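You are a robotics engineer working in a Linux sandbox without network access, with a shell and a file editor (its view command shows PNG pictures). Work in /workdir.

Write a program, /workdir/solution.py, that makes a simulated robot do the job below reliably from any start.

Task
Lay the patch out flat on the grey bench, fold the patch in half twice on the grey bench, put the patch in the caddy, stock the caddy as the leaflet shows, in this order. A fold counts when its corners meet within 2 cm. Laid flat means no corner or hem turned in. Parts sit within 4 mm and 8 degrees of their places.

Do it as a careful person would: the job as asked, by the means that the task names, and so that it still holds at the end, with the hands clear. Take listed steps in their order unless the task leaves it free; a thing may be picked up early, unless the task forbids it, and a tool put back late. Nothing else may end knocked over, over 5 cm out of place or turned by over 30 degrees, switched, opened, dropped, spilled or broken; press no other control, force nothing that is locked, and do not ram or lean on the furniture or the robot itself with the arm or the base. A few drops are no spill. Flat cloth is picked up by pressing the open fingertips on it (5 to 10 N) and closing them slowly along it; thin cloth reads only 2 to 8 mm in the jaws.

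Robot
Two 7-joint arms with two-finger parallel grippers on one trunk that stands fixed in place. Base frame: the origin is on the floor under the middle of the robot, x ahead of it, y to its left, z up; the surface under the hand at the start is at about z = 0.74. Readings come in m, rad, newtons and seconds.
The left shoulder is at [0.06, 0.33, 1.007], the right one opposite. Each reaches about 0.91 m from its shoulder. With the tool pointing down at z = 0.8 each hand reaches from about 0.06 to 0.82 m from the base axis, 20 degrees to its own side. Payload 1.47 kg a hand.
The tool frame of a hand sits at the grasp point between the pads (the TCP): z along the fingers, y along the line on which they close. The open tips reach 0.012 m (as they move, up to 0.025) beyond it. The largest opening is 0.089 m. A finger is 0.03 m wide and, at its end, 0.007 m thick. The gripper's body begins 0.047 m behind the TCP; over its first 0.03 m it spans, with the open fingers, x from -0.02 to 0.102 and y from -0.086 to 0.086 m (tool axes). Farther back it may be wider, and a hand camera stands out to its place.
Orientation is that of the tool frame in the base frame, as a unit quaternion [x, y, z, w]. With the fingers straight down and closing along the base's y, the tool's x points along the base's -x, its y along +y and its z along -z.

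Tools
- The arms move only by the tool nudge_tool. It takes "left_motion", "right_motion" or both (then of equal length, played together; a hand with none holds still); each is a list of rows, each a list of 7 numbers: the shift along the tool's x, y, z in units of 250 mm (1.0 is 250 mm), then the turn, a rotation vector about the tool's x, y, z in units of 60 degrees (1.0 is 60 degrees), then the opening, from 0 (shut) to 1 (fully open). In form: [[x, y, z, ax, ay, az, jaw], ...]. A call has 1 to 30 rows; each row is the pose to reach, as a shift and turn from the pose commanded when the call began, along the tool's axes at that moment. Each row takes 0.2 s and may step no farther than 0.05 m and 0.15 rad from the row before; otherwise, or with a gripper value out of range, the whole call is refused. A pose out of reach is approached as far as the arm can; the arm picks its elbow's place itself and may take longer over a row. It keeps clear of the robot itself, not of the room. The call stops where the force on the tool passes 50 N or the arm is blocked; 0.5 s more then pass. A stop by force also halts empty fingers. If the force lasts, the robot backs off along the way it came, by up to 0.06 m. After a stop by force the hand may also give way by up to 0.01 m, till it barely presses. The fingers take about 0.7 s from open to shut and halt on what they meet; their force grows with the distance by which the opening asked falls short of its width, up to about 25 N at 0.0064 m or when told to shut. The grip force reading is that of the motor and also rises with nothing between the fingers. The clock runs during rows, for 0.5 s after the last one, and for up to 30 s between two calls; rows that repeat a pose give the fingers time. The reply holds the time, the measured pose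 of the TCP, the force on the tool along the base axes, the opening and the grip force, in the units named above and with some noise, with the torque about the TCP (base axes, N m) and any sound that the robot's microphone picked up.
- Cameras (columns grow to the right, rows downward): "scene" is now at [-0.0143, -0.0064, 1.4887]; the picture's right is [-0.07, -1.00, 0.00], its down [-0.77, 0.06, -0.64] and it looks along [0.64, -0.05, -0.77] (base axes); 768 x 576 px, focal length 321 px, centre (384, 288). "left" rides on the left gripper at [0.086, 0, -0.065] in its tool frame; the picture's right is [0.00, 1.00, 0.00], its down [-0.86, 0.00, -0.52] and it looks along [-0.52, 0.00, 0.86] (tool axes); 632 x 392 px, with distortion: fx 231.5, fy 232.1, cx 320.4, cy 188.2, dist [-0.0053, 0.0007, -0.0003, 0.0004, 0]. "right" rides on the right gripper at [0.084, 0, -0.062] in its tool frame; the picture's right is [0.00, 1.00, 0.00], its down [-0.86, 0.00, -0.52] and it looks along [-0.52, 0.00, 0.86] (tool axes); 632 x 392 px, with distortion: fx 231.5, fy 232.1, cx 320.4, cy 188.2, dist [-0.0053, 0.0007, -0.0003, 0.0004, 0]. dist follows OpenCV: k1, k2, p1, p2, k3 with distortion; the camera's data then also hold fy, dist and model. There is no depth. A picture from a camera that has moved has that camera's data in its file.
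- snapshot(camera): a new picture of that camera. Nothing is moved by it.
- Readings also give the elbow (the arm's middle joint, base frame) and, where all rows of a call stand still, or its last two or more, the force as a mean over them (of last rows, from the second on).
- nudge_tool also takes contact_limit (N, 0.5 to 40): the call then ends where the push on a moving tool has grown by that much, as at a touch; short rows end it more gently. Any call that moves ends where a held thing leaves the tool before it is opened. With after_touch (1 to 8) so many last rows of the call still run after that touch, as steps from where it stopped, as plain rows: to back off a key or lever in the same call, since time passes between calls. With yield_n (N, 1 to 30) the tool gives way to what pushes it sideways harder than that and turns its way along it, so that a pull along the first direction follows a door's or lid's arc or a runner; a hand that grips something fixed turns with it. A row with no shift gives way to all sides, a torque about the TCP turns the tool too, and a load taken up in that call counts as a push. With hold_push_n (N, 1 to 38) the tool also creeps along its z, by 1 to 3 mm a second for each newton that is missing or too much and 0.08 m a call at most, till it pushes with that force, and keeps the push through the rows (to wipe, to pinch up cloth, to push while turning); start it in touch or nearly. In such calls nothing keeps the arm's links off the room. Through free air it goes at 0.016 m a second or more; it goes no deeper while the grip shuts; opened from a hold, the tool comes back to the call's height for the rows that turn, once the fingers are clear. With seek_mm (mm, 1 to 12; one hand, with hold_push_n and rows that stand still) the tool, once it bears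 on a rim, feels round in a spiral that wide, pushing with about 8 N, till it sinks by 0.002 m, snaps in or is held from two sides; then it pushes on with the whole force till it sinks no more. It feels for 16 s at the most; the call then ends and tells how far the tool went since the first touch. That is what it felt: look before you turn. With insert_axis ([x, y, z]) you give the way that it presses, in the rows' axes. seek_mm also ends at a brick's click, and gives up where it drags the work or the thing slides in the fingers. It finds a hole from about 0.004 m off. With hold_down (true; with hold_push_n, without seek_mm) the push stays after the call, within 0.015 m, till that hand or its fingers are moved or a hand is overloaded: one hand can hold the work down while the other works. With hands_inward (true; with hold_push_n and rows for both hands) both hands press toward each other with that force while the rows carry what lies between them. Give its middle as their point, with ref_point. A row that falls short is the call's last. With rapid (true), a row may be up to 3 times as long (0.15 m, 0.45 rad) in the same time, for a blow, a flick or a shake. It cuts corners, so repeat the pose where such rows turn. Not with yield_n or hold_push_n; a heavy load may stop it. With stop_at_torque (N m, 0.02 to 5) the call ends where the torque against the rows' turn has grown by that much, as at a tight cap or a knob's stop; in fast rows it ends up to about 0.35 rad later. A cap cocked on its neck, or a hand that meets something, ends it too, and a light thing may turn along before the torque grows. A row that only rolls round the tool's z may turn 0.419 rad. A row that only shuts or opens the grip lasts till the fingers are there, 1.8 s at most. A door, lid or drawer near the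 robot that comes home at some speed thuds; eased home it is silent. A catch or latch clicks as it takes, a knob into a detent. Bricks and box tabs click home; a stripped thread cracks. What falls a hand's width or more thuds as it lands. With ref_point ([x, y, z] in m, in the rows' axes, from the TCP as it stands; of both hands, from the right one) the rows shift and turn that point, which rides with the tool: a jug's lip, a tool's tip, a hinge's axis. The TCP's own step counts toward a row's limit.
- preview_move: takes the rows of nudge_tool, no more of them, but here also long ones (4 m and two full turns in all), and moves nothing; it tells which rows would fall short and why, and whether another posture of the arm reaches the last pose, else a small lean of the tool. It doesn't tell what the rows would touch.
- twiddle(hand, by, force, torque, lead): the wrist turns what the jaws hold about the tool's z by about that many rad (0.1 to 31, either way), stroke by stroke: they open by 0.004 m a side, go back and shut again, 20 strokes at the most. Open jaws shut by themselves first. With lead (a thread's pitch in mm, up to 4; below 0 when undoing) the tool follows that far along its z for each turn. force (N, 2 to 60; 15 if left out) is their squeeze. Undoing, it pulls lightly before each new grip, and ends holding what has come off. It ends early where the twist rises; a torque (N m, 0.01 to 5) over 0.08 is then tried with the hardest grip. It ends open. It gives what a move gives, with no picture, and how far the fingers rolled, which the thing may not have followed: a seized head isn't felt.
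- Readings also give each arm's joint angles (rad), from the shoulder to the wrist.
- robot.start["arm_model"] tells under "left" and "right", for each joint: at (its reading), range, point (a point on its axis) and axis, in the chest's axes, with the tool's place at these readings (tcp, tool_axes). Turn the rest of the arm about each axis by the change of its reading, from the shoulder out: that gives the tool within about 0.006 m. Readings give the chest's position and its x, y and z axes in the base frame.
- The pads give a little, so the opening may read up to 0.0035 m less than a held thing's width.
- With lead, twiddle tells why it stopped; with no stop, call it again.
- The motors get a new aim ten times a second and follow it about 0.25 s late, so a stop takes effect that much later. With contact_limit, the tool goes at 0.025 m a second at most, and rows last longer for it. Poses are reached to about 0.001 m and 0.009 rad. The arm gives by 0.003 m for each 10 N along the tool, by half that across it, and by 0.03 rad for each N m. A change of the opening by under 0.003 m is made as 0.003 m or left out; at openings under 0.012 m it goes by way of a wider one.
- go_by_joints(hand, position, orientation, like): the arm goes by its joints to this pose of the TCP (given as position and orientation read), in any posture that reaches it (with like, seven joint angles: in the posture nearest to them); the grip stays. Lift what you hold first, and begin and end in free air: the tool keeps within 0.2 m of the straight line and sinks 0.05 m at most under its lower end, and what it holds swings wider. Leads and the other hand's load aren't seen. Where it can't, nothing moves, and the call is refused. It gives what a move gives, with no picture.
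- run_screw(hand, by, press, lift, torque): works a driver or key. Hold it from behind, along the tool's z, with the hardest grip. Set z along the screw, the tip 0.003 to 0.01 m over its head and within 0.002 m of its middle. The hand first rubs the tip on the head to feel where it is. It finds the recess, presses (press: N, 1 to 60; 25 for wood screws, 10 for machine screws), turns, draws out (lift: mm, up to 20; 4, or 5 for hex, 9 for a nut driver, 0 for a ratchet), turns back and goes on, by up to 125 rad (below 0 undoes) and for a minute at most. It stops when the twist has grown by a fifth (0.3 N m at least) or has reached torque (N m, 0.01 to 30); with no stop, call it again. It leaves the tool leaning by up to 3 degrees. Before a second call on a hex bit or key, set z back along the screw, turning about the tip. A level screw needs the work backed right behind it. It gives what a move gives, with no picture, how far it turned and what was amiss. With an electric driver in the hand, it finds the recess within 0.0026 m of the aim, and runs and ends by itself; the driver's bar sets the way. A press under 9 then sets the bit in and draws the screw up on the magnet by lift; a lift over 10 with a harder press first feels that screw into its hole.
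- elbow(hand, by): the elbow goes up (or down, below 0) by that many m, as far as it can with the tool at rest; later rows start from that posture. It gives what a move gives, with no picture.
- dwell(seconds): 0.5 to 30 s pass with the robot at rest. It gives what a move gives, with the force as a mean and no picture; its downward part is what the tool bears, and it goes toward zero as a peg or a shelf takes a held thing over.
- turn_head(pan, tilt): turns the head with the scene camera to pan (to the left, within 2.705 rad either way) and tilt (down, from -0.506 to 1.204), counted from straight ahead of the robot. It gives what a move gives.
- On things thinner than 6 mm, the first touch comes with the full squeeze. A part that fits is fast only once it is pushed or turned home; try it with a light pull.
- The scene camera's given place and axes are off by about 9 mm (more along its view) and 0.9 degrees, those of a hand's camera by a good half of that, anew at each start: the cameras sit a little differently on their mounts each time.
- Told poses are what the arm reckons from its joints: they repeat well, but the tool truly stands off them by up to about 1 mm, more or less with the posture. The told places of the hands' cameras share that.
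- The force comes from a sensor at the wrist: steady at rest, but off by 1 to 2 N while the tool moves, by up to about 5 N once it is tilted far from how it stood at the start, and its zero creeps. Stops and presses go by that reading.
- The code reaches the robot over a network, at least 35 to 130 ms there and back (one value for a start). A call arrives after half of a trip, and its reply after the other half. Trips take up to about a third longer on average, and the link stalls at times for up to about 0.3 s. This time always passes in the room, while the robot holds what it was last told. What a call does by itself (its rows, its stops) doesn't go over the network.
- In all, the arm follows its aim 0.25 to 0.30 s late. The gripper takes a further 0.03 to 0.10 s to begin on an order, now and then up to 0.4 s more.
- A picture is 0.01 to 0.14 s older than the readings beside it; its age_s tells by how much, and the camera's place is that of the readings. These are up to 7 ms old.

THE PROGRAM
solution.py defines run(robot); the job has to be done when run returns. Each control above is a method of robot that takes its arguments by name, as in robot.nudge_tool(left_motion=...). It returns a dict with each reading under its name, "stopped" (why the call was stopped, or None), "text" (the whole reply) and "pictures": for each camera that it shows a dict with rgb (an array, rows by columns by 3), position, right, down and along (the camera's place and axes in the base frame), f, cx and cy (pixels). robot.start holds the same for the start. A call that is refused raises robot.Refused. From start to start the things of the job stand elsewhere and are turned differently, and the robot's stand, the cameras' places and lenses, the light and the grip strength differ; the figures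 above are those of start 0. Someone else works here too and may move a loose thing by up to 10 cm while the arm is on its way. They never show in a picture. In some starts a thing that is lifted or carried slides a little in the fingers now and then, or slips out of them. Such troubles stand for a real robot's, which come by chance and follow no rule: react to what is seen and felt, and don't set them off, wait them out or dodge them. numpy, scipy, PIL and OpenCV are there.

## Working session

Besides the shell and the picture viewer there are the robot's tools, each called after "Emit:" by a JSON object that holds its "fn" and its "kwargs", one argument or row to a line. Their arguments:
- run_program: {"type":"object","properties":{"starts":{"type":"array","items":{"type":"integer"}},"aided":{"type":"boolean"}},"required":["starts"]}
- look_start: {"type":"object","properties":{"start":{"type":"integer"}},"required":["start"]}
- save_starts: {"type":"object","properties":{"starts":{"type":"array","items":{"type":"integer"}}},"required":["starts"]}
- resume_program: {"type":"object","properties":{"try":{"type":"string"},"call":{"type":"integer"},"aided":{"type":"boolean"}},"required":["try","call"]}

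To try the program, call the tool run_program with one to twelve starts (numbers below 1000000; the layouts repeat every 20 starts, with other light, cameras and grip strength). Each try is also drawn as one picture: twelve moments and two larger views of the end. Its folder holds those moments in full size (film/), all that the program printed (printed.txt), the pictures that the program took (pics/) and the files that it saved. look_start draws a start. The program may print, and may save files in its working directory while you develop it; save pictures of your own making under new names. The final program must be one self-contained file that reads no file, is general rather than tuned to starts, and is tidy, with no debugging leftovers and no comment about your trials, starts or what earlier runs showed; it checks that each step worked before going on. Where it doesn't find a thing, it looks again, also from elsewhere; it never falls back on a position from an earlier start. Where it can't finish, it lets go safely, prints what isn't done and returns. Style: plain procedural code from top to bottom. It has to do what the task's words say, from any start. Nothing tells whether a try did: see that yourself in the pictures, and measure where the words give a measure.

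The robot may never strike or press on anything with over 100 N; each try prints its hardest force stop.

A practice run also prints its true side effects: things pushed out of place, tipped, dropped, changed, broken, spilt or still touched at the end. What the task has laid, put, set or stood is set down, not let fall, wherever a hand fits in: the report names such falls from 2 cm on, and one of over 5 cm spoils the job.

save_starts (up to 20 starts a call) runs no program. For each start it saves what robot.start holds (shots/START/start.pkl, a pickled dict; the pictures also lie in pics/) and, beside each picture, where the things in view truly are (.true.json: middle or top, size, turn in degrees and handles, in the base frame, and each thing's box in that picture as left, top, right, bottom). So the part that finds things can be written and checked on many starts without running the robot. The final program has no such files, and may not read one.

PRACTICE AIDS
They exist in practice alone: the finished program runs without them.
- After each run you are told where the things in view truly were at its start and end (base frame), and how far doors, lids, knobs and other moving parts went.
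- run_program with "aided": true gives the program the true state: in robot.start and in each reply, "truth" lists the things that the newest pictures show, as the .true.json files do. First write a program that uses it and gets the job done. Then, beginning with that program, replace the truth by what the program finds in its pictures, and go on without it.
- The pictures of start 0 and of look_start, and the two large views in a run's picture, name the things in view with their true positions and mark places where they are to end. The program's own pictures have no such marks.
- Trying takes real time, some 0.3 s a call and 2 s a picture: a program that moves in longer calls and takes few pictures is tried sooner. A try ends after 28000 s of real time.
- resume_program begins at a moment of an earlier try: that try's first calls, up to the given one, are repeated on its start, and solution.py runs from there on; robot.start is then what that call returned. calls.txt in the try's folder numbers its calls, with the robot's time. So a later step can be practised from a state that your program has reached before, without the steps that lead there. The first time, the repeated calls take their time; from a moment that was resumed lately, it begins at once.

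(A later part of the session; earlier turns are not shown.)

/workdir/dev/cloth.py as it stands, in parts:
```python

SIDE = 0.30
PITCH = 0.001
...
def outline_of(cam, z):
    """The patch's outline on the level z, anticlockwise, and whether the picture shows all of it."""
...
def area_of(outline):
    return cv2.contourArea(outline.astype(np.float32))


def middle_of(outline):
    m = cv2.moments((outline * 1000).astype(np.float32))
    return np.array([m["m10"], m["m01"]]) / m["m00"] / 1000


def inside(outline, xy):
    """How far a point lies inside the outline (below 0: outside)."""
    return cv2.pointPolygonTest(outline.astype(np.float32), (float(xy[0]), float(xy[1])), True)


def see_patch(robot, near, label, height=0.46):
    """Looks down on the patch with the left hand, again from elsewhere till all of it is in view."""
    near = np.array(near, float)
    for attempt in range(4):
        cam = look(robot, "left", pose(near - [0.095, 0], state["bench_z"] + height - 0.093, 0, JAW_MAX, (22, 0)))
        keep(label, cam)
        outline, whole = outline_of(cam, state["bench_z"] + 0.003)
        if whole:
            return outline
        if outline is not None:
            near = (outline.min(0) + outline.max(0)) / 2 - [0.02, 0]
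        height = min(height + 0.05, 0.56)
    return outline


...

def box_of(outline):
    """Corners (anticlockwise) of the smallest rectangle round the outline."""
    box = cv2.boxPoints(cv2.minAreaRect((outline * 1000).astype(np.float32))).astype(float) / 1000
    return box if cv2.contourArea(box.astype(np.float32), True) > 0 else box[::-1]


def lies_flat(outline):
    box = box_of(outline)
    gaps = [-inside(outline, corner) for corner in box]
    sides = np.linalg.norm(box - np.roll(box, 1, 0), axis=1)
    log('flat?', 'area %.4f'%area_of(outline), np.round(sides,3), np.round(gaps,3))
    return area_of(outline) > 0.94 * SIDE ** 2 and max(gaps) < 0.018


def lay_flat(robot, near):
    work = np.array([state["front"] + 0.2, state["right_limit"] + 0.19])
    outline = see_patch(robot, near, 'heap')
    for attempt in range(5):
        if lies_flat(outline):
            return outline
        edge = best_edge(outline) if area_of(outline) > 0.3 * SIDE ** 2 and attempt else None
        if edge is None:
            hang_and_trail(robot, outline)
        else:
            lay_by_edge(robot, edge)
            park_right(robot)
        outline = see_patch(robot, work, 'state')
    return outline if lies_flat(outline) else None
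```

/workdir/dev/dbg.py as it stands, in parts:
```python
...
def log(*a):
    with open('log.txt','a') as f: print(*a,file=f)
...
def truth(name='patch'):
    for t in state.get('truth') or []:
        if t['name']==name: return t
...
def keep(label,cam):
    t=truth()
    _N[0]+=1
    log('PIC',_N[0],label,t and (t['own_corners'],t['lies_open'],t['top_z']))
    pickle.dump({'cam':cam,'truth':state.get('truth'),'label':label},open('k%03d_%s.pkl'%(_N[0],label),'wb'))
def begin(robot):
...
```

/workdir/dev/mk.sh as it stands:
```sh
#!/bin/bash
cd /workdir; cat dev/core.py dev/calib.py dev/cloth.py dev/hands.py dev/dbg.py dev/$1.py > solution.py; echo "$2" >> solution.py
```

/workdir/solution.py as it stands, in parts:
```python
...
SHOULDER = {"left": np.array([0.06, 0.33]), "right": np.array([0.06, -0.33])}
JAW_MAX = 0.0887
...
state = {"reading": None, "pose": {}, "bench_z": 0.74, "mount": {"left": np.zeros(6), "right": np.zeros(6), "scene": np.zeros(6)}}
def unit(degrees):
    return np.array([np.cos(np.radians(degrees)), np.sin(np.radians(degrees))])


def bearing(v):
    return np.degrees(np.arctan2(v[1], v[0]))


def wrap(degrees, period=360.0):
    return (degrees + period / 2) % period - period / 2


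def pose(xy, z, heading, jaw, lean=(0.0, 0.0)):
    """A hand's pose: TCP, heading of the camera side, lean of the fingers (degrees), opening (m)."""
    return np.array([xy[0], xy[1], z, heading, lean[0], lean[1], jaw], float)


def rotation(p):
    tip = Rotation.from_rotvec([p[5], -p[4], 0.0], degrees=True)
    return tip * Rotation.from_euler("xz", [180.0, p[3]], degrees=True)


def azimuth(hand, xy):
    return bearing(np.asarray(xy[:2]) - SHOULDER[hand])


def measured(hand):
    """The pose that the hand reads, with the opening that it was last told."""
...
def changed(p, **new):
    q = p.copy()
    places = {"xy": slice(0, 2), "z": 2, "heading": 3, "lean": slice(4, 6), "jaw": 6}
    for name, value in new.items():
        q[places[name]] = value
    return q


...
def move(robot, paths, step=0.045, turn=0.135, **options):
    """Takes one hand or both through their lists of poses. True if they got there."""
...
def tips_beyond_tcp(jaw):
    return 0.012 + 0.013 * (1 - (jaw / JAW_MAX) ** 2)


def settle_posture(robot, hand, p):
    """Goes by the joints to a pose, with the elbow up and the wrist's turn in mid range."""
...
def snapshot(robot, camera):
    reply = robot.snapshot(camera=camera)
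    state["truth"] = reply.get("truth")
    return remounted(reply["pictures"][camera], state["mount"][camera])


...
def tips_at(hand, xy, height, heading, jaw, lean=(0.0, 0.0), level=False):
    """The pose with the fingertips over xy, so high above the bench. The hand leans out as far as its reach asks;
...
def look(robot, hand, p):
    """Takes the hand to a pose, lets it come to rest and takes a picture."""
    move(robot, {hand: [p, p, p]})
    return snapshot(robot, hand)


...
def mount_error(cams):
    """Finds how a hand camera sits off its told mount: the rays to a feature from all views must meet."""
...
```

View /tmp/m.png

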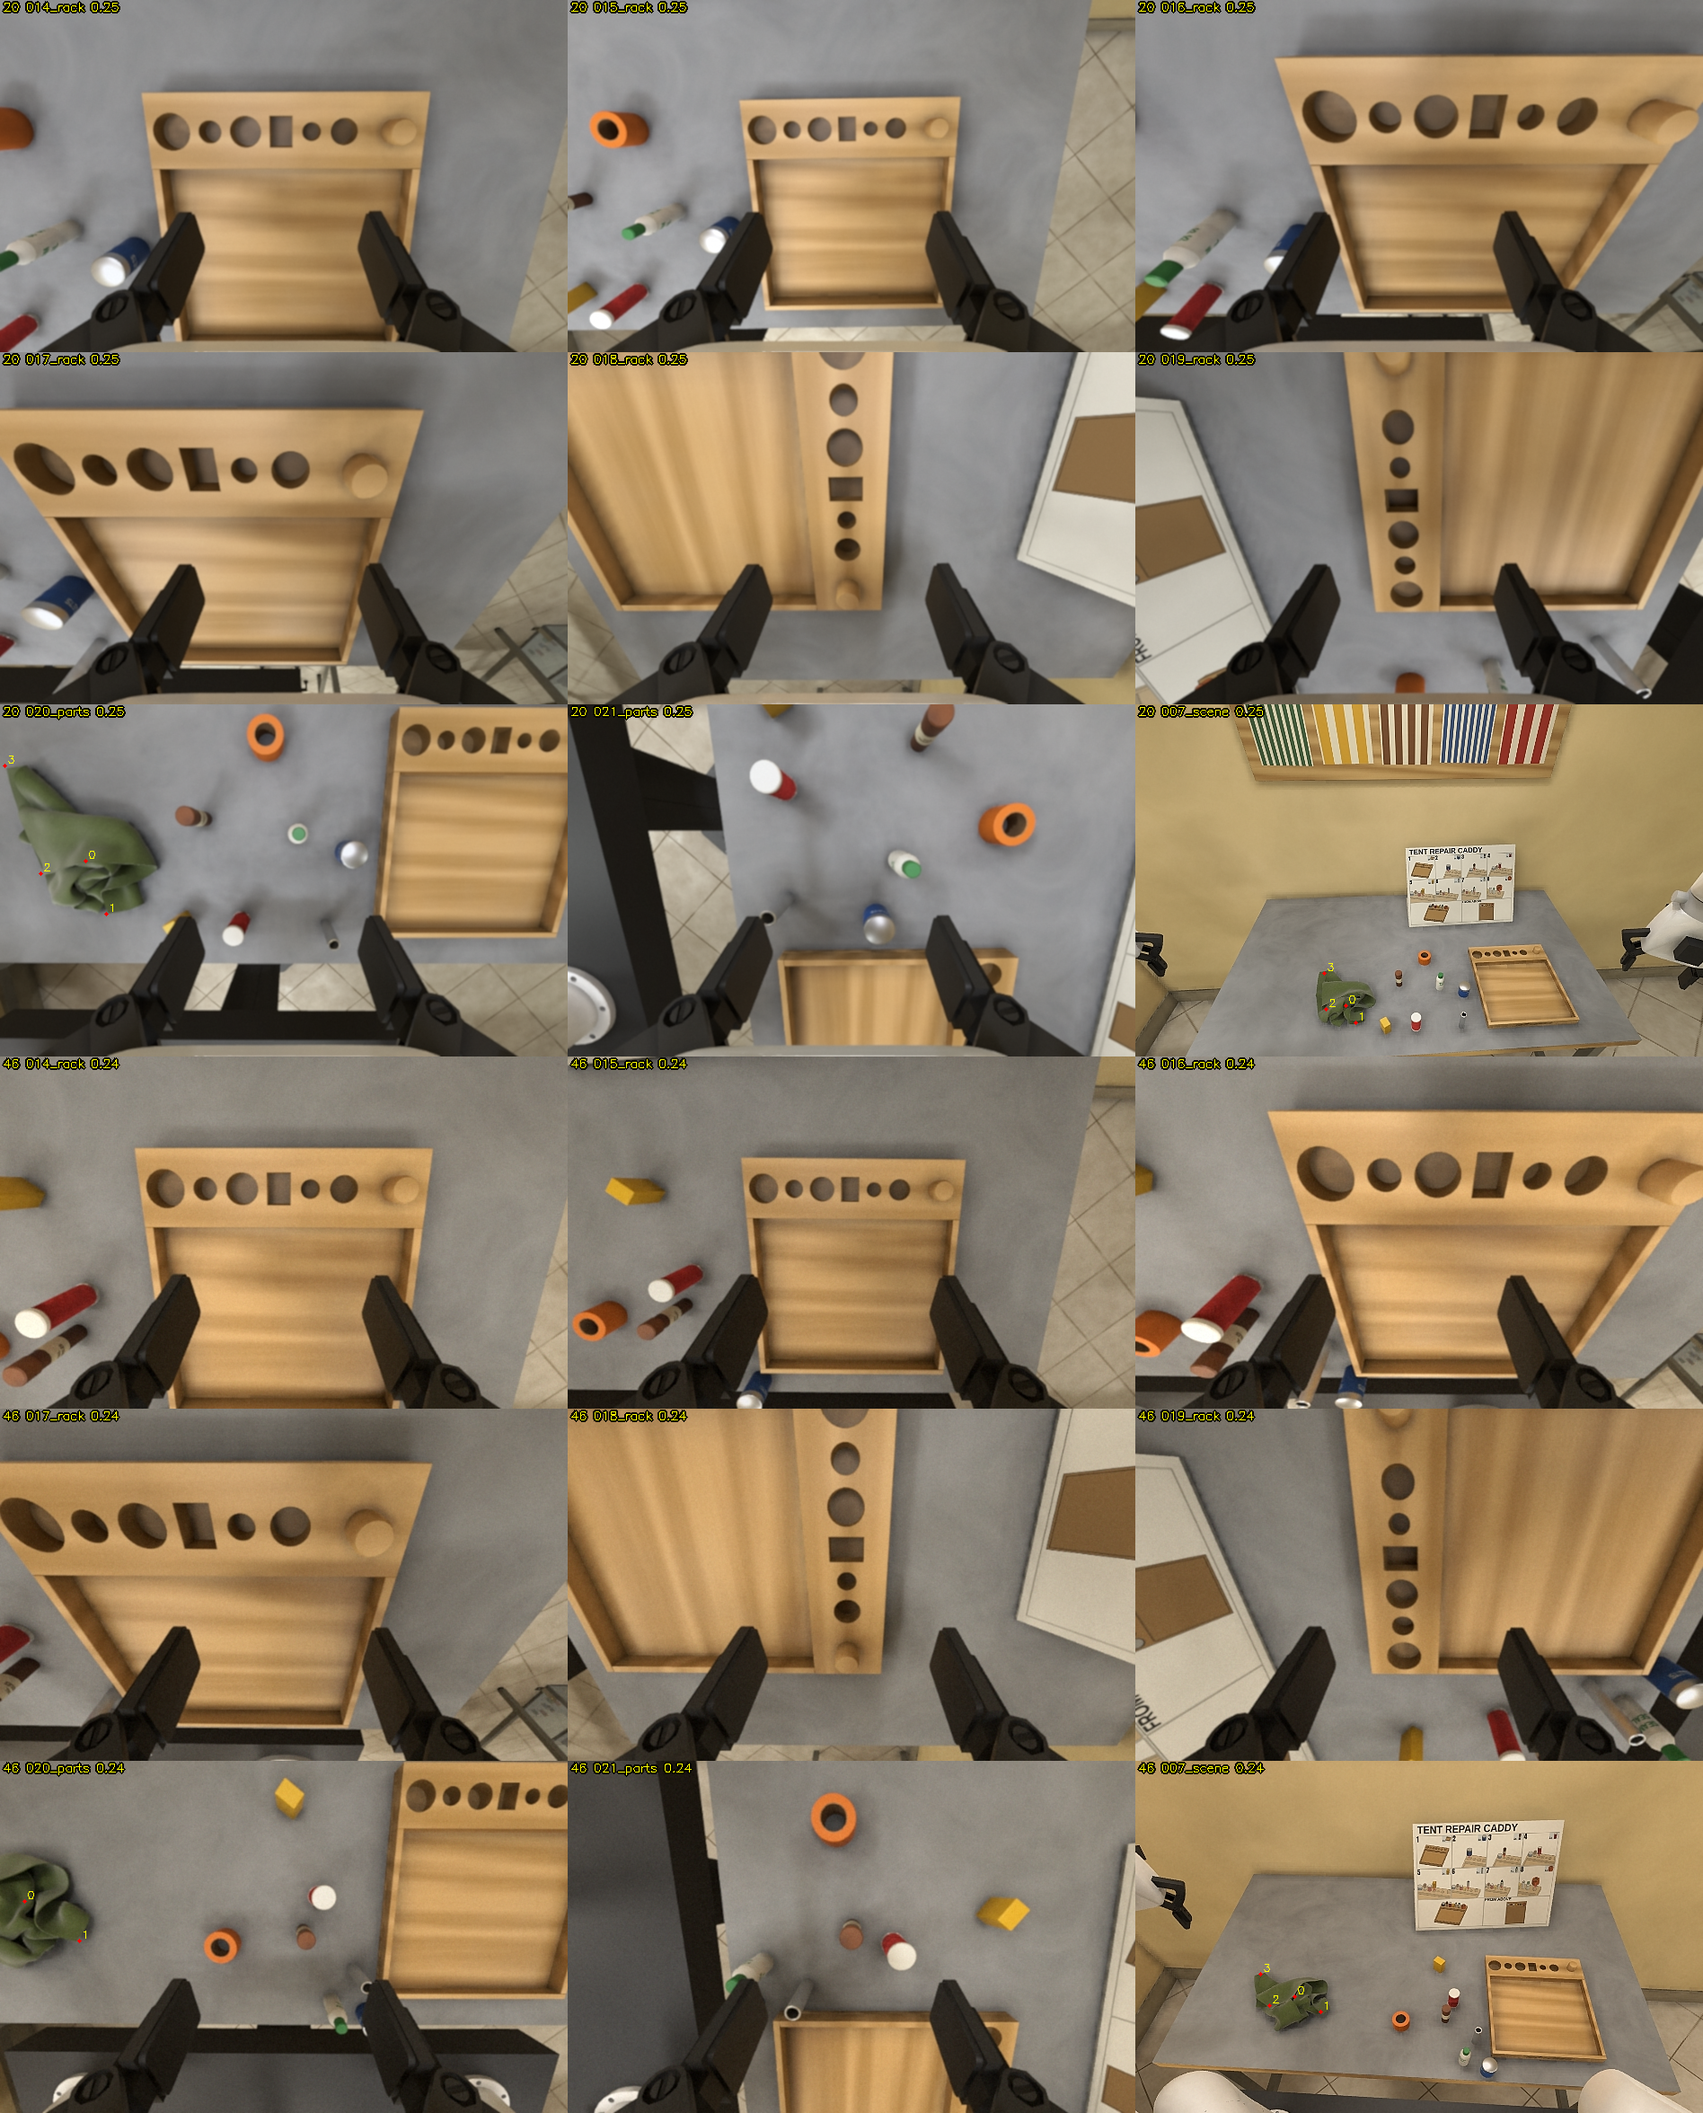

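```bash
cd /workdir; cp dev/cloth.py dev/cloth_old.py; python3 - <<'EOF'
s=open('/workdir/dev/cloth_old.py').read()
head=s[:s.index('def see_patch')].replace('SIDE = 0.30','SIDE = 0.32')
open('/workdir/dev/cloth.py','w').write(head+'''def box_of(outline):
    """Corners (anticlockwise) of the smallest rectangle round the outline."""
    box = cv2.boxPoints(cv2.minAreaRect((outline * 1000).astype(np.float32))).astype(float) / 1000
    return box if cv2.contourArea(box.astype(np.float32), True) > 0 else box[::-1]


def sides_of(polygon):
    return np.linalg.norm(np.roll(polygon, -1, 0) - polygon, axis=1)


def corners_of(outline):
    """The four points of the outline that reach farthest into the corners of its box."""
    box = box_of(outline)
    ways = [unit(bearing(box[k] - box[k - 1])) + unit(bearing(box[k] - box[(k + 1) % 4])) for k in range(4)]
    return np.array([outline[outline @ way > (outline @ way).max() - 0.001].mean(0) for way in ways])


def see_patch(robot, near, height=0.5):
    """Looks down on the patch with the left hand, again from elsewhere till all of it is in view."""
    near = np.array(near, float)
    for attempt in range(4):
        cam = look(robot, "left", pose(near - [0.21 * height, 0], state["bench_z"] + height - 0.093, 0, JAW_MAX, (22, 0)))
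        outline, whole = outline_of(cam, state["bench_z"] + 0.003)
        if whole:
            keep('see', cam)  #D
            return outline
        if outline is not None:
            near = (outline.min(0) + outline.max(0)) / 2 - [0.02, 0]
        height = min(height + 0.05, 0.58)
    return outline
''')
EOF
cat > dev/hands.py <<'EOF'


def width(hand):
    return state["reading"][hand + "_gripper_width"]


def holds(hand):
    return width(hand) > 0.0008


def tips_of(hand):
    p = measured(hand)
    return p[:3] + tips_beyond_tcp(p[6]) * rotation(p).apply([0, 0, 1.0])


def span_now():
    return np.linalg.norm((tips_of("left") - tips_of("right"))[:2])


def middle_now():
    return (tips_of("left") + tips_of("right"))[:2] / 2


def line_now():
    return bearing(tips_of("left") - tips_of("right"))


def slide_fingers(robot, hand, start, end, shift=(0.0, 0.0), force=7):
    """Moves the fingers slowly from one opening to another while they press on the cloth."""
    p, count = measured(hand), max(2, int(abs(end - start) / 0.006))
    rows = [changed(p, jaw=jaw, xy=p[:2] + np.multiply(shift, k / count), heading=p[3] + 0.3 * (k % 2))
            for k, jaw in enumerate(np.linspace(start, end, count + 1))][1:]
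    move(robot, {hand: rows + rows[-1:] * 3}, hold_push_n=force)


def hover(robot, grasps):
    """Brings the open fingers to just above the cloth. A grasp: place, heading, opening, shift while shutting."""
    for heights, step in (((0.17, 0.08), 0.045), ((0.028, 0.008), 0.025)):
        if not move(robot, {hand: [tips_at(hand, xy, height, heading, jaw, level=True) for height in heights]
                            for hand, (xy, heading, jaw, _) in grasps.items()}, step=step):
            return False
    return True


def gather(robot, hand, jaw, shift=(0.0, 0.0), force=7):
    """Presses the open fingertips on the cloth and closes them along it."""
    move(robot, {hand: [measured(hand)] * 3}, hold_push_n=force - 1)
    slide_fingers(robot, hand, jaw, 0.0, shift, force)


def lift_off(robot, hands):
    move(robot, {hand: [changed(measured(hand), z=measured(hand)[2] + 0.03)] for hand in hands})
    return all(holds(hand) for hand in hands)


def pinch(robot, grasps, force=7):
    if not hover(robot, grasps):
        return False
    for hand, (_, _, jaw, shift) in grasps.items():
        gather(robot, hand, jaw, shift, force)
    return lift_off(robot, grasps)


def let_go(robot, hands, jaw=0.045):
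    move(robot, {hand: [changed(measured(hand), jaw=jaw)] for hand in hands})
    move(robot, {hand: [tips_at(hand, tips_of(hand)[:2], max(0.17, tips_of(hand)[2] - state["bench_z"]), measured(hand)[3], jaw)]
                 for hand in hands})


def park_right(robot):
    move(robot, {"right": [pose([state["front"] + 0.08, state["limit"] - 0.27], 1.04, 45, 0.06)]})


def carry(robot, stations, lean=(0.0, 0.0), step=0.045, **options):
    """Takes both hands along, as they stand to each other. A station: the middle between them, the height,
    the bearing from the right hand to the left and the span."""
    line, paths = line_now(), {}
    for hand, side in (("left", 0.5), ("right", -0.5)):
        heading = measured(hand)[3] - line
        paths[hand] = [tips_at(hand, np.add(xy, side * span * unit(turn)), height, heading + turn, 0, lean)
                       for xy, height, turn, span in stations]
    return move(robot, paths, step=step, **options) and holds("left") and holds("right")


def stretch(robot, height, most):
    """Draws the hands apart till the cloth between them is taut, and gives the span that leaves it just slack."""
    carry(robot, [(middle_now(), height, line_now(), span_now() + most)], step=0.01, contact_limit=2)
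    log('STRETCH', span_now())  #D
    return span_now() - 0.006


def hang_and_trail(robot, outline, turn, jaw):
    """Lifts the patch by an outstanding point and trails it down on the bench."""
    middle = middle_of(outline)
    tip = outline[np.argmax(np.linalg.norm(outline - middle, axis=1) + 0.3 * (outline - middle) @ unit(turn))]
    inward = unit(bearing(outline[np.abs(np.linalg.norm(outline - tip, axis=1) - 0.05) < 0.004].mean(0) - tip))
    xy = tip + (jaw / 2 + 0.012) * inward
    heading = azimuth("left", xy) + wrap(bearing(inward) + 90 - azimuth("left", xy), 180)
    held = pinch(robot, {"left": (xy, heading, jaw, inward * jaw / 2)})
    if held:
        start, way = np.array([state["front"] + 0.07, state["limit"] + 0.07]), unit(55)
        over = np.maximum(middle, start)
        held = (move(robot, {"left": [tips_at("left", over, 0.25, heading, 0), tips_at("left", over, 0.47, heading, 0),
                                      tips_at("left", start, 0.47, heading, 0)]}) and
                move(robot, {"left": [tips_at("left", start + way * ahead, height, heading, 0) for ahead, height
                                      in ((-0.01, 0.43), (0.04, 0.36), (0.25, 0.16), (0.43, 0.01))]}, step=0.035))
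    let_go(robot, ["left"])
    return held


def vertices_of(outline):
    hull = cv2.convexHull(outline.astype(np.float32))
    points = cv2.approxPolyDP(hull, 0.009, True)[:, 0].astype(float)
    return points if cv2.contourArea(points.astype(np.float32), True) > 0 else points[::-1]


def corner_angle(outline, vertex, reach=0.06):
    """The angle that the outline makes at a vertex, between points so far from it."""
    k = np.argmin(np.linalg.norm(outline - vertex, axis=1))
    arms = []
    for ring in (np.roll(outline, -k, 0), np.roll(outline, -k - 1, 0)[::-1]):
        far = np.linalg.norm(ring - vertex, axis=1)
        arms.append(ring[np.argmax(far > reach)] - ring[np.argmax(far > 0.2 * reach)])
    return abs(wrap(bearing(arms[0]) - bearing(arms[1])))


def grasp_near(outline, vertex, along, inward, jaw):
    """Where to pinch along an edge, as near to its end as both fingers find cloth under them."""
    depths = np.arange(-0.012, 0.06, 0.002)
    for gap in np.arange(0.009, 0.06, 0.003):
        under = [depths[[inside(outline, vertex + a * along + d * inward) > 0 for d in depths]]
                 for a in (gap - 0.002, gap + jaw + 0.002)]
        if min(len(run) for run in under) >= 6:
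            depth = max(run[0] for run in under) + 0.011
            if min(run[-1] for run in under) >= depth - 0.004:
                return vertex + (gap + jaw / 2) * along + depth * inward
    return None


def clear_of_parts(xy):
    return min(np.linalg.norm(xy - place) for place in state["obstacles"]) > 0.07


def best_edge(outline, jaw):
    """The edge of the outline that is most like a whole hem, among those that the two hands can take."""
    points, best = vertices_of(outline), None
    for k, skip in np.ndindex(len(points), 3):
        a, b = points[k], points[(k + skip + 1) % len(points)]
        length, along = np.linalg.norm(b - a), unit(bearing(b - a))
        inward = np.array([-along[1], along[0]])
        depths = (outline - a) @ inward
        if not 0.26 < length < 0.48 or depths.min() < -0.035:
            continue
        ends = [(grasp_near(outline, end, way, inward, jaw), way, corner_angle(outline, end)) for end, way in ((a, along), (b, -along))]
        if any(xy is None for xy, _, _ in ends) or np.linalg.norm(ends[0][0] - ends[1][0]) < 0.19:
            continue
        share = (outline - a) @ along / length
        beside = depths[(share > 0.1) & (share < 0.9) & (depths < 0.04)]
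        wavy = np.std(beside) if len(beside) else 0.04
        unlike = min(abs(length - SIDE) / 0.015, 3 + abs(length - SIDE) / 0.04) + sum(abs(angle - 90) / 20 for _, _, angle in ends) + wavy / 0.002
        right, left = ends if along[1] > 0 else ends[::-1]
        line = bearing(left[1] * -1)
        lean = np.hypot(*tips_at("right", right[0], 0.17, line - 90, jaw, level=True)[4:6])
        if not 15 < line < 165 or lean > 36 or not clear_of_parts(right[0]):
            continue
        cost = unlike + lean / 15 + abs(line - 90) / 90
        log('  edge', np.round(right[0], 3), np.round(left[0], 3), 'len %.3f' % length, round(right[2]), round(left[2]), 'wavy %.4f' % wavy, 'lean', lean.round(), 'cost %.1f' % cost, 'unlike %.1f' % unlike)  #D
        if best is None or cost < best["cost"]:
            best = dict(cost=cost, inward=inward, hem=depths.max() > 0.21, right_angle=right[2],
                        grasps={hand: (xy, line - 90, jaw, way * jaw / 2) for hand, (xy, way, _) in (("right", right), ("left", left))})
    return best


def lay_by_edge(robot, edge):
    """Lifts the patch by the two ends of an edge, and draws it down on the bench with the same face up."""
    held = pinch(robot, edge["grasps"])
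    if held:
        way = -1 if edge["hem"] and edge["inward"][0] > 0 else 1
        x = state["front"] + (0.02 if way > 0 else 0.39)
        y = state["limit"] + 0.04 + (0 if edge["hem"] else 0.07)
        span = span_now()
        held = carry(robot, [(middle_now() + 0.08 * edge["inward"] + [0, 0.02], 0.2, line_now(), span),
                             ([x, y + span / 2 + 0.02], 0.38, 90, span)])
    if held:
        span = stretch(robot, 0.38, 0.11)
        held = carry(robot, [([x + way * ahead, y + span / 2], height, 90, span) for ahead, height
                             in ((0, 0.36), (0.04, 0.31), (0.19, 0.155), (0.34, 0.035), (0.36, 0.007))], step=0.035)
    let_go(robot, ["left", "right"])
    park_right(robot)
    return held


def lies_flat(outline):
    corners, box = corners_of(outline), box_of(outline)
    log('FLAT?', 'area %.4f' % area_of(outline), np.round(sides_of(corners), 3), np.round(np.linalg.norm(corners - box, axis=1), 3), 'fill %.3f' % (area_of(outline) / area_of(corners)), truth()['lies_open'], np.round(sides_of(np.array(truth()['own_corners'])), 3))  #D
    return (area_of(outline) > 0.955 * SIDE ** 2 and sides_of(corners).min() > 0.94 * SIDE
            and abs(area_of(outline) / area_of(corners) - 1) < 0.035)


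def work_middle():
    return np.array([state["front"] + 0.2, state["limit"] + 0.18])


def lay_flat(robot, outline):
    """Shakes out and lays down the patch, each time by the best hem in sight, till it lies flat."""
    best, stale, jaw = 0.0, 2, 0.036
    for attempt in range(12):
        if outline is None or lies_flat(outline):
            return outline
        area = area_of(outline)
        edge = best_edge(outline, jaw) if stale < 2 or area > 0.7 * SIDE ** 2 else None
        log('ACTION', attempt, 'edge' if edge else 'hang', edge and edge['hem'], jaw)  #D
        held = lay_by_edge(robot, edge) if edge else hang_and_trail(robot, outline, 90 + 130 * attempt, jaw + 0.012)
        jaw = 0.036 if held else min(jaw + 0.01, 0.066)
        outline = see_patch(robot, work_middle())
        if outline is not None and held:
            stale = 0 if not edge or area_of(outline) > 1.08 * best else stale + 1
            best = area_of(outline) if not edge else max(best, area_of(outline))
    return outline if outline is not None and lies_flat(outline) else None


def lay_double(robot, crease, line, way, length, lean=0):
    """Lifts what the two hands hold till it hangs double, and lays it down with its crease there."""
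    span, start = span_now(), crease - way * (length + 0.04)
    held = carry(robot, [(middle_now(), length + 0.04, line_now(), span), (start, length + 0.04, line, span)])
    if held:
        span = stretch(robot, length + 0.04, 0.04)
        gaps(robot, 'hang')  #D
        held = carry(robot, [(start + way * ahead, height, line, span) for ahead, height in
                             ((-0.005, length + 0.01), (0.05, length - 0.03), (0.1, 0.5 * length), (length + 0.02, 0.035), (length + 0.04, 0.011))],
                     lean=-way * lean, step=0.03)
    move(robot, {hand: [changed(measured(hand), jaw=0.03)] for hand in ("left", "right")})
    move(robot, {hand: [changed(measured(hand), z=measured(hand)[2] + 0.04, xy=measured(hand)[:2] + way * 0.015)] for hand in ("left", "right")})
    let_go(robot, ["left", "right"], 0.03)
    park_right(robot)
    return held


def strip_place():
    """The bearing and the crease's middle for the once folded patch: near enough for the right hand to fold it again."""
    for line in range(40, 20, -2):
        corner = np.array([state["front"] + 0.02 + 0.165 * np.sin(np.radians(line)), state["limit"] + 0.015])
        hem = corner + 0.165 * unit(line)
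        if np.linalg.norm(hem + 0.014 * unit(line + 90) - SHOULDER["right"]) < 0.7:
            break
    return line, hem + 0.16 * unit(line + 90)


def first_fold(robot, outline, offset=0.005):
    """Takes the flat patch at both ends of its middle line and lays it down double."""
    corners = corners_of(outline)
    middles = (corners + np.roll(corners, 1, 0)) / 2
    k = np.argmin(middles[:, 1])
    right, left = middles[k], middles[k - 2]
    line = bearing(left - right)
    along, back = unit(line), offset * unit(line - 90)
    if not pinch(robot, {"right": (right + 0.013 * along + back, line, 0.038, (0, 0)),
                         "left": (left - 0.013 * along + back, line, 0.038, (0, 0))}):
        let_go(robot, ["left", "right"])
        park_right(robot)
        return see_patch(robot, work_middle())
    turn, crease = strip_place()
    lay_double(robot, crease, turn, unit(turn + 90), 0.155)
    return see_patch(robot, crease - 0.08 * unit(turn + 90))
EOF
cat >> dev/dbg.py <<'EOF'
def own_corners(robot):
    snapshot(robot,'scene'); t=truth()
    if t is None:
        for c in ('left','right'):
            snapshot(robot,c); t=t or truth()
    return np.array(t['own_corners']) if t else np.zeros((4,3))
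def gaps(robot,label):
    c=own_corners(robot); t=truth() or {}
    d=np.linalg.norm(c[:,None]-c[None],axis=2)
    log('GAPS',label,np.round(1000*(c-c[0]))[1:].astype(int).tolist(),'max %.0f pairs %.0f'%(1000*d.max(),1000*min(max(d[0,1],d[2,3]),max(d[0,3],d[1,2]))),t.get('lies_open'),t.get('top_z')); return c
def true_survey():
    b=truth('grey bench')['top']; state['front']=b[0]-0.355
    parts=[t for t in state['truth'] if 'tilt' in t and t['name'] not in ('leaflet','caddy')]
    state['obstacles']=[np.array(t['centre'][:2]) for t in parts]
    lf=truth('leaflet')
    state['limit']=max([t['centre'][1]+(0.07 if t['size'][2]>0.06 else 0.055) for t in parts]+[0.0,lf['centre'][1]+0.25 if lf else b[1]+0.12])
    log('SURVEY',state['front'],state['limit'])
EOF
cat > dev/exp16.py <<'EOF'

def calibrate_left(robot):
    cams=[]
    for xy,z,heading,lean in [((0.32,0.28),1.10,-20,30),((0.50,0.30),1.04,-80,30),((0.45,0.10),1.05,-150,15),((0.32,-0.05),1.0,-30,35),((0.40,0.0),1.07,60,10),((0.45,0.12),0.98,0,40)]:
        cams.append(look(robot,'left',pose(xy,z,heading,JAW_MAX,lean*unit(heading))))
    state['mount']['left']=mount_error(cams)

def trials(robot,rng,n):
    for k in range(n):
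        c=own_corners(robot)[:,:2]
        pairs=[(0,1),(3,2)] if np.linalg.norm(c[0]-c[1])<np.linalg.norm(c[0]-c[3]) else [(0,3),(1,2)]
        if c[pairs[0][0],0]>c[pairs[1][0],0]: pairs=pairs[::-1]
        a,b=c[list(pairs[0])].mean(0),c[list(pairs[1])].mean(0); u=unit(bearing(b-a)); line=bearing(u)+90; v=unit(line)
        jaw=rng.choice([0.045,0.055,0.07]); deep=rng.choice([0.006,0.012,0.02]); force=rng.choice([7,12,17]); off=rng.uniform(-0.006,0.006)
        xy=(a+b)/2+v*deep+u*off
        hover(robot,{'right':(xy,line-180,jaw,0)}) if k==0 else move(robot,{'right':[tips_at('right',xy,h,line-180,jaw,level=True) for h in (0.03,0.008)]})
        gather(robot,'right',jaw,(0,0),int(force)); w=width('right')
        d=own_corners(robot)[:,:2]; order=[*pairs[0],*pairs[1]]
        g=((d-c)@u)[order]*[1,1,-1,-1]
        log('RES',k,jaw,deep,force,'off %.4f'%off,'w',w,'g',state['reading']['right_grip_force'],'len',np.round([np.linalg.norm(c[i]-c[j]) for i,j in zip(*pairs)],3).tolist(),'gather',np.round(1000*g).astype(int).tolist(),'rel',np.round(1000*(c[order]-(a+b)/2)@np.array([u,v]).T).astype(int).tolist())
        slide_fingers(robot,'right',0.0,jaw+0.004,(0,0),int(force))
        move(robot,{'right':[changed(measured('right'),z=0.80)]})
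    let_go(robot,['right'],0.07)

def run(robot):
    begin(robot); true_survey()
    c=truth()['centre'][:2]
    rng=np.random.default_rng(int(1e5*abs(robot.start['left_position'][0]+robot.start['right_position'][1]))+int(1000*c[0]))
    settle_posture(robot,'right',pose([0.33,-0.42],1.05,20,JAW_MAX))
    settle_posture(robot,'left',pose([0.35,0.25],1.08,0,JAW_MAX))
    calibrate_left(robot)
    outline=lay_flat(robot,see_patch(robot,c))
    print('flat',outline is not None, truth()['lies_open'], state['reading']['clock'])
    if outline is None: return
    log('STAGE flat',state['reading']['clock'])
    o=first_fold(robot,outline); gaps(robot,'fold1'); log('STRIP',np.round(sides_of(box_of(o)),3),area_of(o),np.round(sides_of(corners_of(o)),3))
    log('STAGE strip',state['reading']['clock'])
    move(robot,{'left':[pose([0.3,0.55],1.05,0,0.06)]})
    trials(robot,rng,6)
EOF
dev/mk.sh exp16 ""; python3 -c "import ast;ast.parse(open('/workdir/solution.py').read())"; python3 - <<'EOF'
import sys,glob,pickle,numpy as np
sys.path.insert(0,'/workdir')
import solution as S
S.log=lambda *a: print(*a)
S.state.update(front=0.27,limit=0.05,obstacles=[np.array([0,-1.])])
for f in ['0/k009','0/k014','1/k014','3/k016','6/k009','6/k014','2/k021','7/k009']:
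    d=pickle.load(open(glob.glob('/workdir/runs/008_start'+f+'*')[0],'rb')); S.state['truth']=d['truth']
    o,w=S.outline_of(d['cam'],0.743); print(f,w,S.truth()['own_corners']); e=S.best_edge(o,0.036); print(e and e['hem'])
EOF
```

```text
0/k009 True [[0.494, 0.28, 0.741], [0.426, 0.196, 0.745], [0.575, 0.351, 0.741], [0.647, 0.535, 0.742]]
None
0/k014 True [[0.456, 0.389, 0.743], [0.591, 0.113, 0.741], [0.512, 0.3, 0.742], [0.651, 0.5, 0.741]]
  edge [0.646 0.202] [0.673 0.473] len 0.326 127 32 wavy 0.0140 lean 34.0 cost 14.5 unlike 12.2
  edge [0.584 0.147] [0.464 0.347] len 0.288 92 88 wavy 0.0051 lean 6.0 cost 5.6 unlike 4.9
  edge [0.582 0.147] [0.465 0.32 ] len 0.263 92 96 wavy 0.0024 lean 6.0 cost 6.2 unlike 5.4
True
1/k014 True [[0.436, 0.113, 0.741], [0.571, 0.037, 0.741], [0.563, 0.314, 0.743], [0.344, 0.304, 0.75]]
  edge [0.594 0.07 ] [0.6   0.279] len 0.263 49 85 wavy 0.0080 lean 0.0 cost 10.1 unlike 10.0
True
3/k016 True [[0.518, 0.137, 0.756], [0.67, -0.086, 0.743], [0.484, 0.134, 0.741], [0.698, 0.264, 0.756]]
  edge [ 0.646 -0.059] [0.519 0.122] len 0.275 47 96 wavy 0.0050 lean 0.0 cost 8.3 unlike 7.9
  edge [ 0.654 -0.049] [0.517 0.122] len 0.273 62 96 wavy 0.0165 lean 0.0 cost 13.6 unlike 13.1
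  edge [ 0.651 -0.059] [0.678 0.193] len 0.308 47 147 wavy 0.0083 lean 0.0 cost 10.1 unlike 10.0
  edge [ 0.651 -0.059] [0.664 0.248] len 0.361 47 86 wavy 0.0084 lean 0.0 cost 9.3 unlike 9.3
  edge [ 0.662 -0.041] [0.678 0.193] len 0.288 62 147 wavy 0.0020 lean 0.0 cost 7.5 unlike 7.4
  edge [ 0.66  -0.041] [0.664 0.248] len 0.343 62 86 wavy 0.0058 lean 0.0 cost 6.1 unlike 6.1
False
6/k009 True [[0.409, 0.41, 0.741], [0.358, 0.284, 0.741], [0.478, 0.444, 0.741], [0.568, 0.575, 0.741]]
None
6/k014 True [[0.356, 0.371, 0.743], [0.555, 0.184, 0.741], [0.356, 0.423, 0.741], [0.556, 0.578, 0.741]]
  edge [0.546 0.216] [0.558 0.548] len 0.386 53 41 wavy 0.0049 lean 16.0 cost 12.3 unlike 11.2
  edge [0.544 0.216] [0.547 0.557] len 0.395 53 43 wavy 0.0128 lean 16.0 cost 16.5 unlike 15.5
  edge [0.558 0.253] [0.556 0.547] len 0.348 82 41 wavy 0.0014 lean 28.0 cost 7.3 unlike 5.4
  edge [0.558 0.252] [0.549 0.557] len 0.358 82 43 wavy 0.0117 lean 26.0 cost 12.9 unlike 11.1
  edge [0.541 0.215] [0.384 0.408] len 0.303 53 125 wavy 0.0090 lean 10.0 cost 10.3 unlike 9.2
  edge [0.539 0.215] [0.387 0.362] len 0.265 53 124 wavy 0.0029 lean 10.0 cost 9.8 unlike 8.6
True
2/k021 True [[0.332, 0.256, 0.741], [0.297, -0.026, 0.741], [0.592, -0.067, 0.742], [0.576, 0.267, 0.741]]
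  edge [ 0.578 -0.038] [0.565 0.234] len 0.326 92 82 wavy 0.0033 lean 0.0 cost 2.6 unlike 2.6
  edge [ 0.331 -0.004] [0.348 0.225] len 0.284 92 78 wavy 0.0070 lean 0.0 cost 6.7 unlike 6.6
True
7/k009 True [[0.487, 0.303, 0.741], [0.327, 0.191, 0.741], [0.495, 0.331, 0.741], [0.573, 0.5, 0.741]]
  edge [0.454 0.225] [0.552 0.414] len 0.267 114 146 wavy 0.0012 lean 0.0 cost 8.5 unlike 8.2
  edge [0.358 0.335] [0.549 0.479] len 0.294 130 32 wavy 0.0111 lean 22.0 cost 14.3 unlike 12.2
False
```

```bash
cd /workdir; python3 - <<'EOF'
s=open('/workdir/dev/hands.py').read()
s=s.replace("heading, jaw, level=True) for height in heights]","heading, jaw, level=height < 0.1) for height in heights]")
s=s.replace('''        start, way = np.array([state["front"] + 0.07, state["limit"] + 0.07]), unit(55)
        over = np.maximum(middle, start)
''','''        way = unit(np.degrees(np.arcsin(np.clip((state["left_edge"] - state["limit"] - 0.11) / 0.43, 0.7, 0.985))))
        start = np.array([state["front"] + 0.15 - 0.13 * way[0], state["limit"] + 0.07])
        over = np.maximum(middle, start)
''')
s=s.replace('''        share = (outline - a) @ along / length
        beside = depths[(share > 0.1) & (share < 0.9) & (depths < 0.04)]
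        wavy = np.std(beside) if len(beside) else 0.04
''','''        tenth = np.floor(10 * (outline - a) @ along / length)
        wavy = np.std([0, 0] + [depths[tenth == n].min() for n in range(10)])
''')
s=s.replace('''tips_at("right", right[0], 0.17, line - 90''','''tips_at("right", right[0], 0.08, line - 90''')
s=s.replace('''        cost = unlike + lean / 15 + abs(line - 90) / 90
''','''        just_held = max(abs(a[0] - state["held_x"]), abs(b[0] - state["held_x"])) < 0.1
        cost = unlike + lean / 15 + abs(line - 90) / 90 + 8 * just_held
''')
s=s.replace('''        span = stretch(robot, 0.38, 0.11)
''','''        span, state["held_x"] = stretch(robot, 0.38, 0.11), x + 0.36 * way
''')
s=s.replace('''    middle = middle_of(outline)
    tip = outline''','''    middle, state["held_x"] = middle_of(outline), 0.0
    tip = outline''')
open('/workdir/dev/hands.py','w').write(s)
s=open('/workdir/dev/dbg.py').read()
s=s.replace("state['front']=b[0]-0.355\n    parts","state['front']=b[0]-0.355; state['left_edge']=b[1]+0.62; state['held_x']=0\n    parts")
open('/workdir/dev/dbg.py','w').write(s)
EOF
dev/mk.sh exp16 ""; python3 - <<'EOF'
import sys,glob,pickle,numpy as np
sys.path.insert(0,'/workdir')
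import solution as S
S.log=lambda *a: print(*a)
S.state.update(front=0.27,limit=0.05,obstacles=[np.array([0,-1.])],held_x=0)
for f in ['0/k009','0/k014','1/k014','6/k009','7/k009','5/k014']:
    d=pickle.load(open(glob.glob('/workdir/runs/008_start'+f+'*')[0],'rb')); S.state['truth']=d['truth']
    o,w=S.outline_of(d['cam'],0.743); print(f,w,S.truth()['own_corners']); e=S.best_edge(o,0.036); print(e and e['hem'])
EOF
```

```text
0/k009 True [[0.494, 0.28, 0.741], [0.426, 0.196, 0.745], [0.575, 0.351, 0.741], [0.647, 0.535, 0.742]]
None
0/k014 True [[0.456, 0.389, 0.743], [0.591, 0.113, 0.741], [0.512, 0.3, 0.742], [0.651, 0.5, 0.741]]
  edge [0.644 0.204] [0.683 0.44 ] len 0.293 127 99 wavy 0.0044 lean 36.0 cost 8.8 unlike 6.3
  edge [0.646 0.202] [0.673 0.473] len 0.326 127 32 wavy 0.0109 lean 30.0 cost 12.7 unlike 10.6
  edge [0.584 0.147] [0.464 0.347] len 0.288 92 88 wavy 0.0089 lean 2.0 cost 7.3 unlike 6.8
  edge [0.582 0.147] [0.465 0.32 ] len 0.263 92 96 wavy 0.0044 lean 2.0 cost 6.9 unlike 6.4
True
1/k014 True [[0.436, 0.113, 0.741], [0.571, 0.037, 0.741], [0.563, 0.314, 0.743], [0.344, 0.304, 0.75]]
  edge [0.594 0.07 ] [0.6   0.279] len 0.263 49 85 wavy 0.0035 lean 0.0 cost 7.8 unlike 7.8
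True
6/k009 True [[0.409, 0.41, 0.741], [0.358, 0.284, 0.741], [0.478, 0.444, 0.741], [0.568, 0.575, 0.741]]
None
7/k009 True [[0.487, 0.303, 0.741], [0.327, 0.191, 0.741], [0.495, 0.331, 0.741], [0.573, 0.5, 0.741]]
  edge [0.454 0.225] [0.552 0.414] len 0.267 114 146 wavy 0.0009 lean 0.0 cost 8.3 unlike 8.0
  edge [0.358 0.335] [0.549 0.479] len 0.294 130 32 wavy 0.0083 lean 14.0 cost 12.3 unlike 10.8
False
5/k014 True [[0.405, 0.272, 0.741], [0.555, 0.087, 0.742], [0.353, 0.33, 0.741], [0.576, 0.488, 0.745]]
  edge [0.387 0.337] [0.563 0.454] len 0.265 92 62 wavy 0.0032 lean 22.0 cost 8.8 unlike 6.8
  edge [0.543 0.121] [0.383 0.314] len 0.306 81 92 wavy 0.0043 lean 0.0 cost 4.1 unlike 3.7
  edge [0.552 0.12 ] [0.585 0.432] len 0.368 81 67 wavy 0.0121 lean 0.0 cost 10.9 unlike 10.8
  edge [0.573 0.144] [0.583 0.432] len 0.342 82 67 wavy 0.0041 lean 0.0 cost 5.1 unlike 5.0
  edge [0.571 0.144] [0.566 0.46 ] len 0.370 82 62 wavy 0.0080 lean 0.0 cost 9.2 unlike 9.2
  edge [0.575 0.178] [0.582 0.431] len 0.307 137 67 wavy 0.0029 lean 8.0 cost 6.3 unlike 5.8
  edge [0.577 0.177] [0.568 0.459] len 0.337 137 62 wavy 0.0095 lean 6.0 cost 10.0 unlike 9.6
True
```

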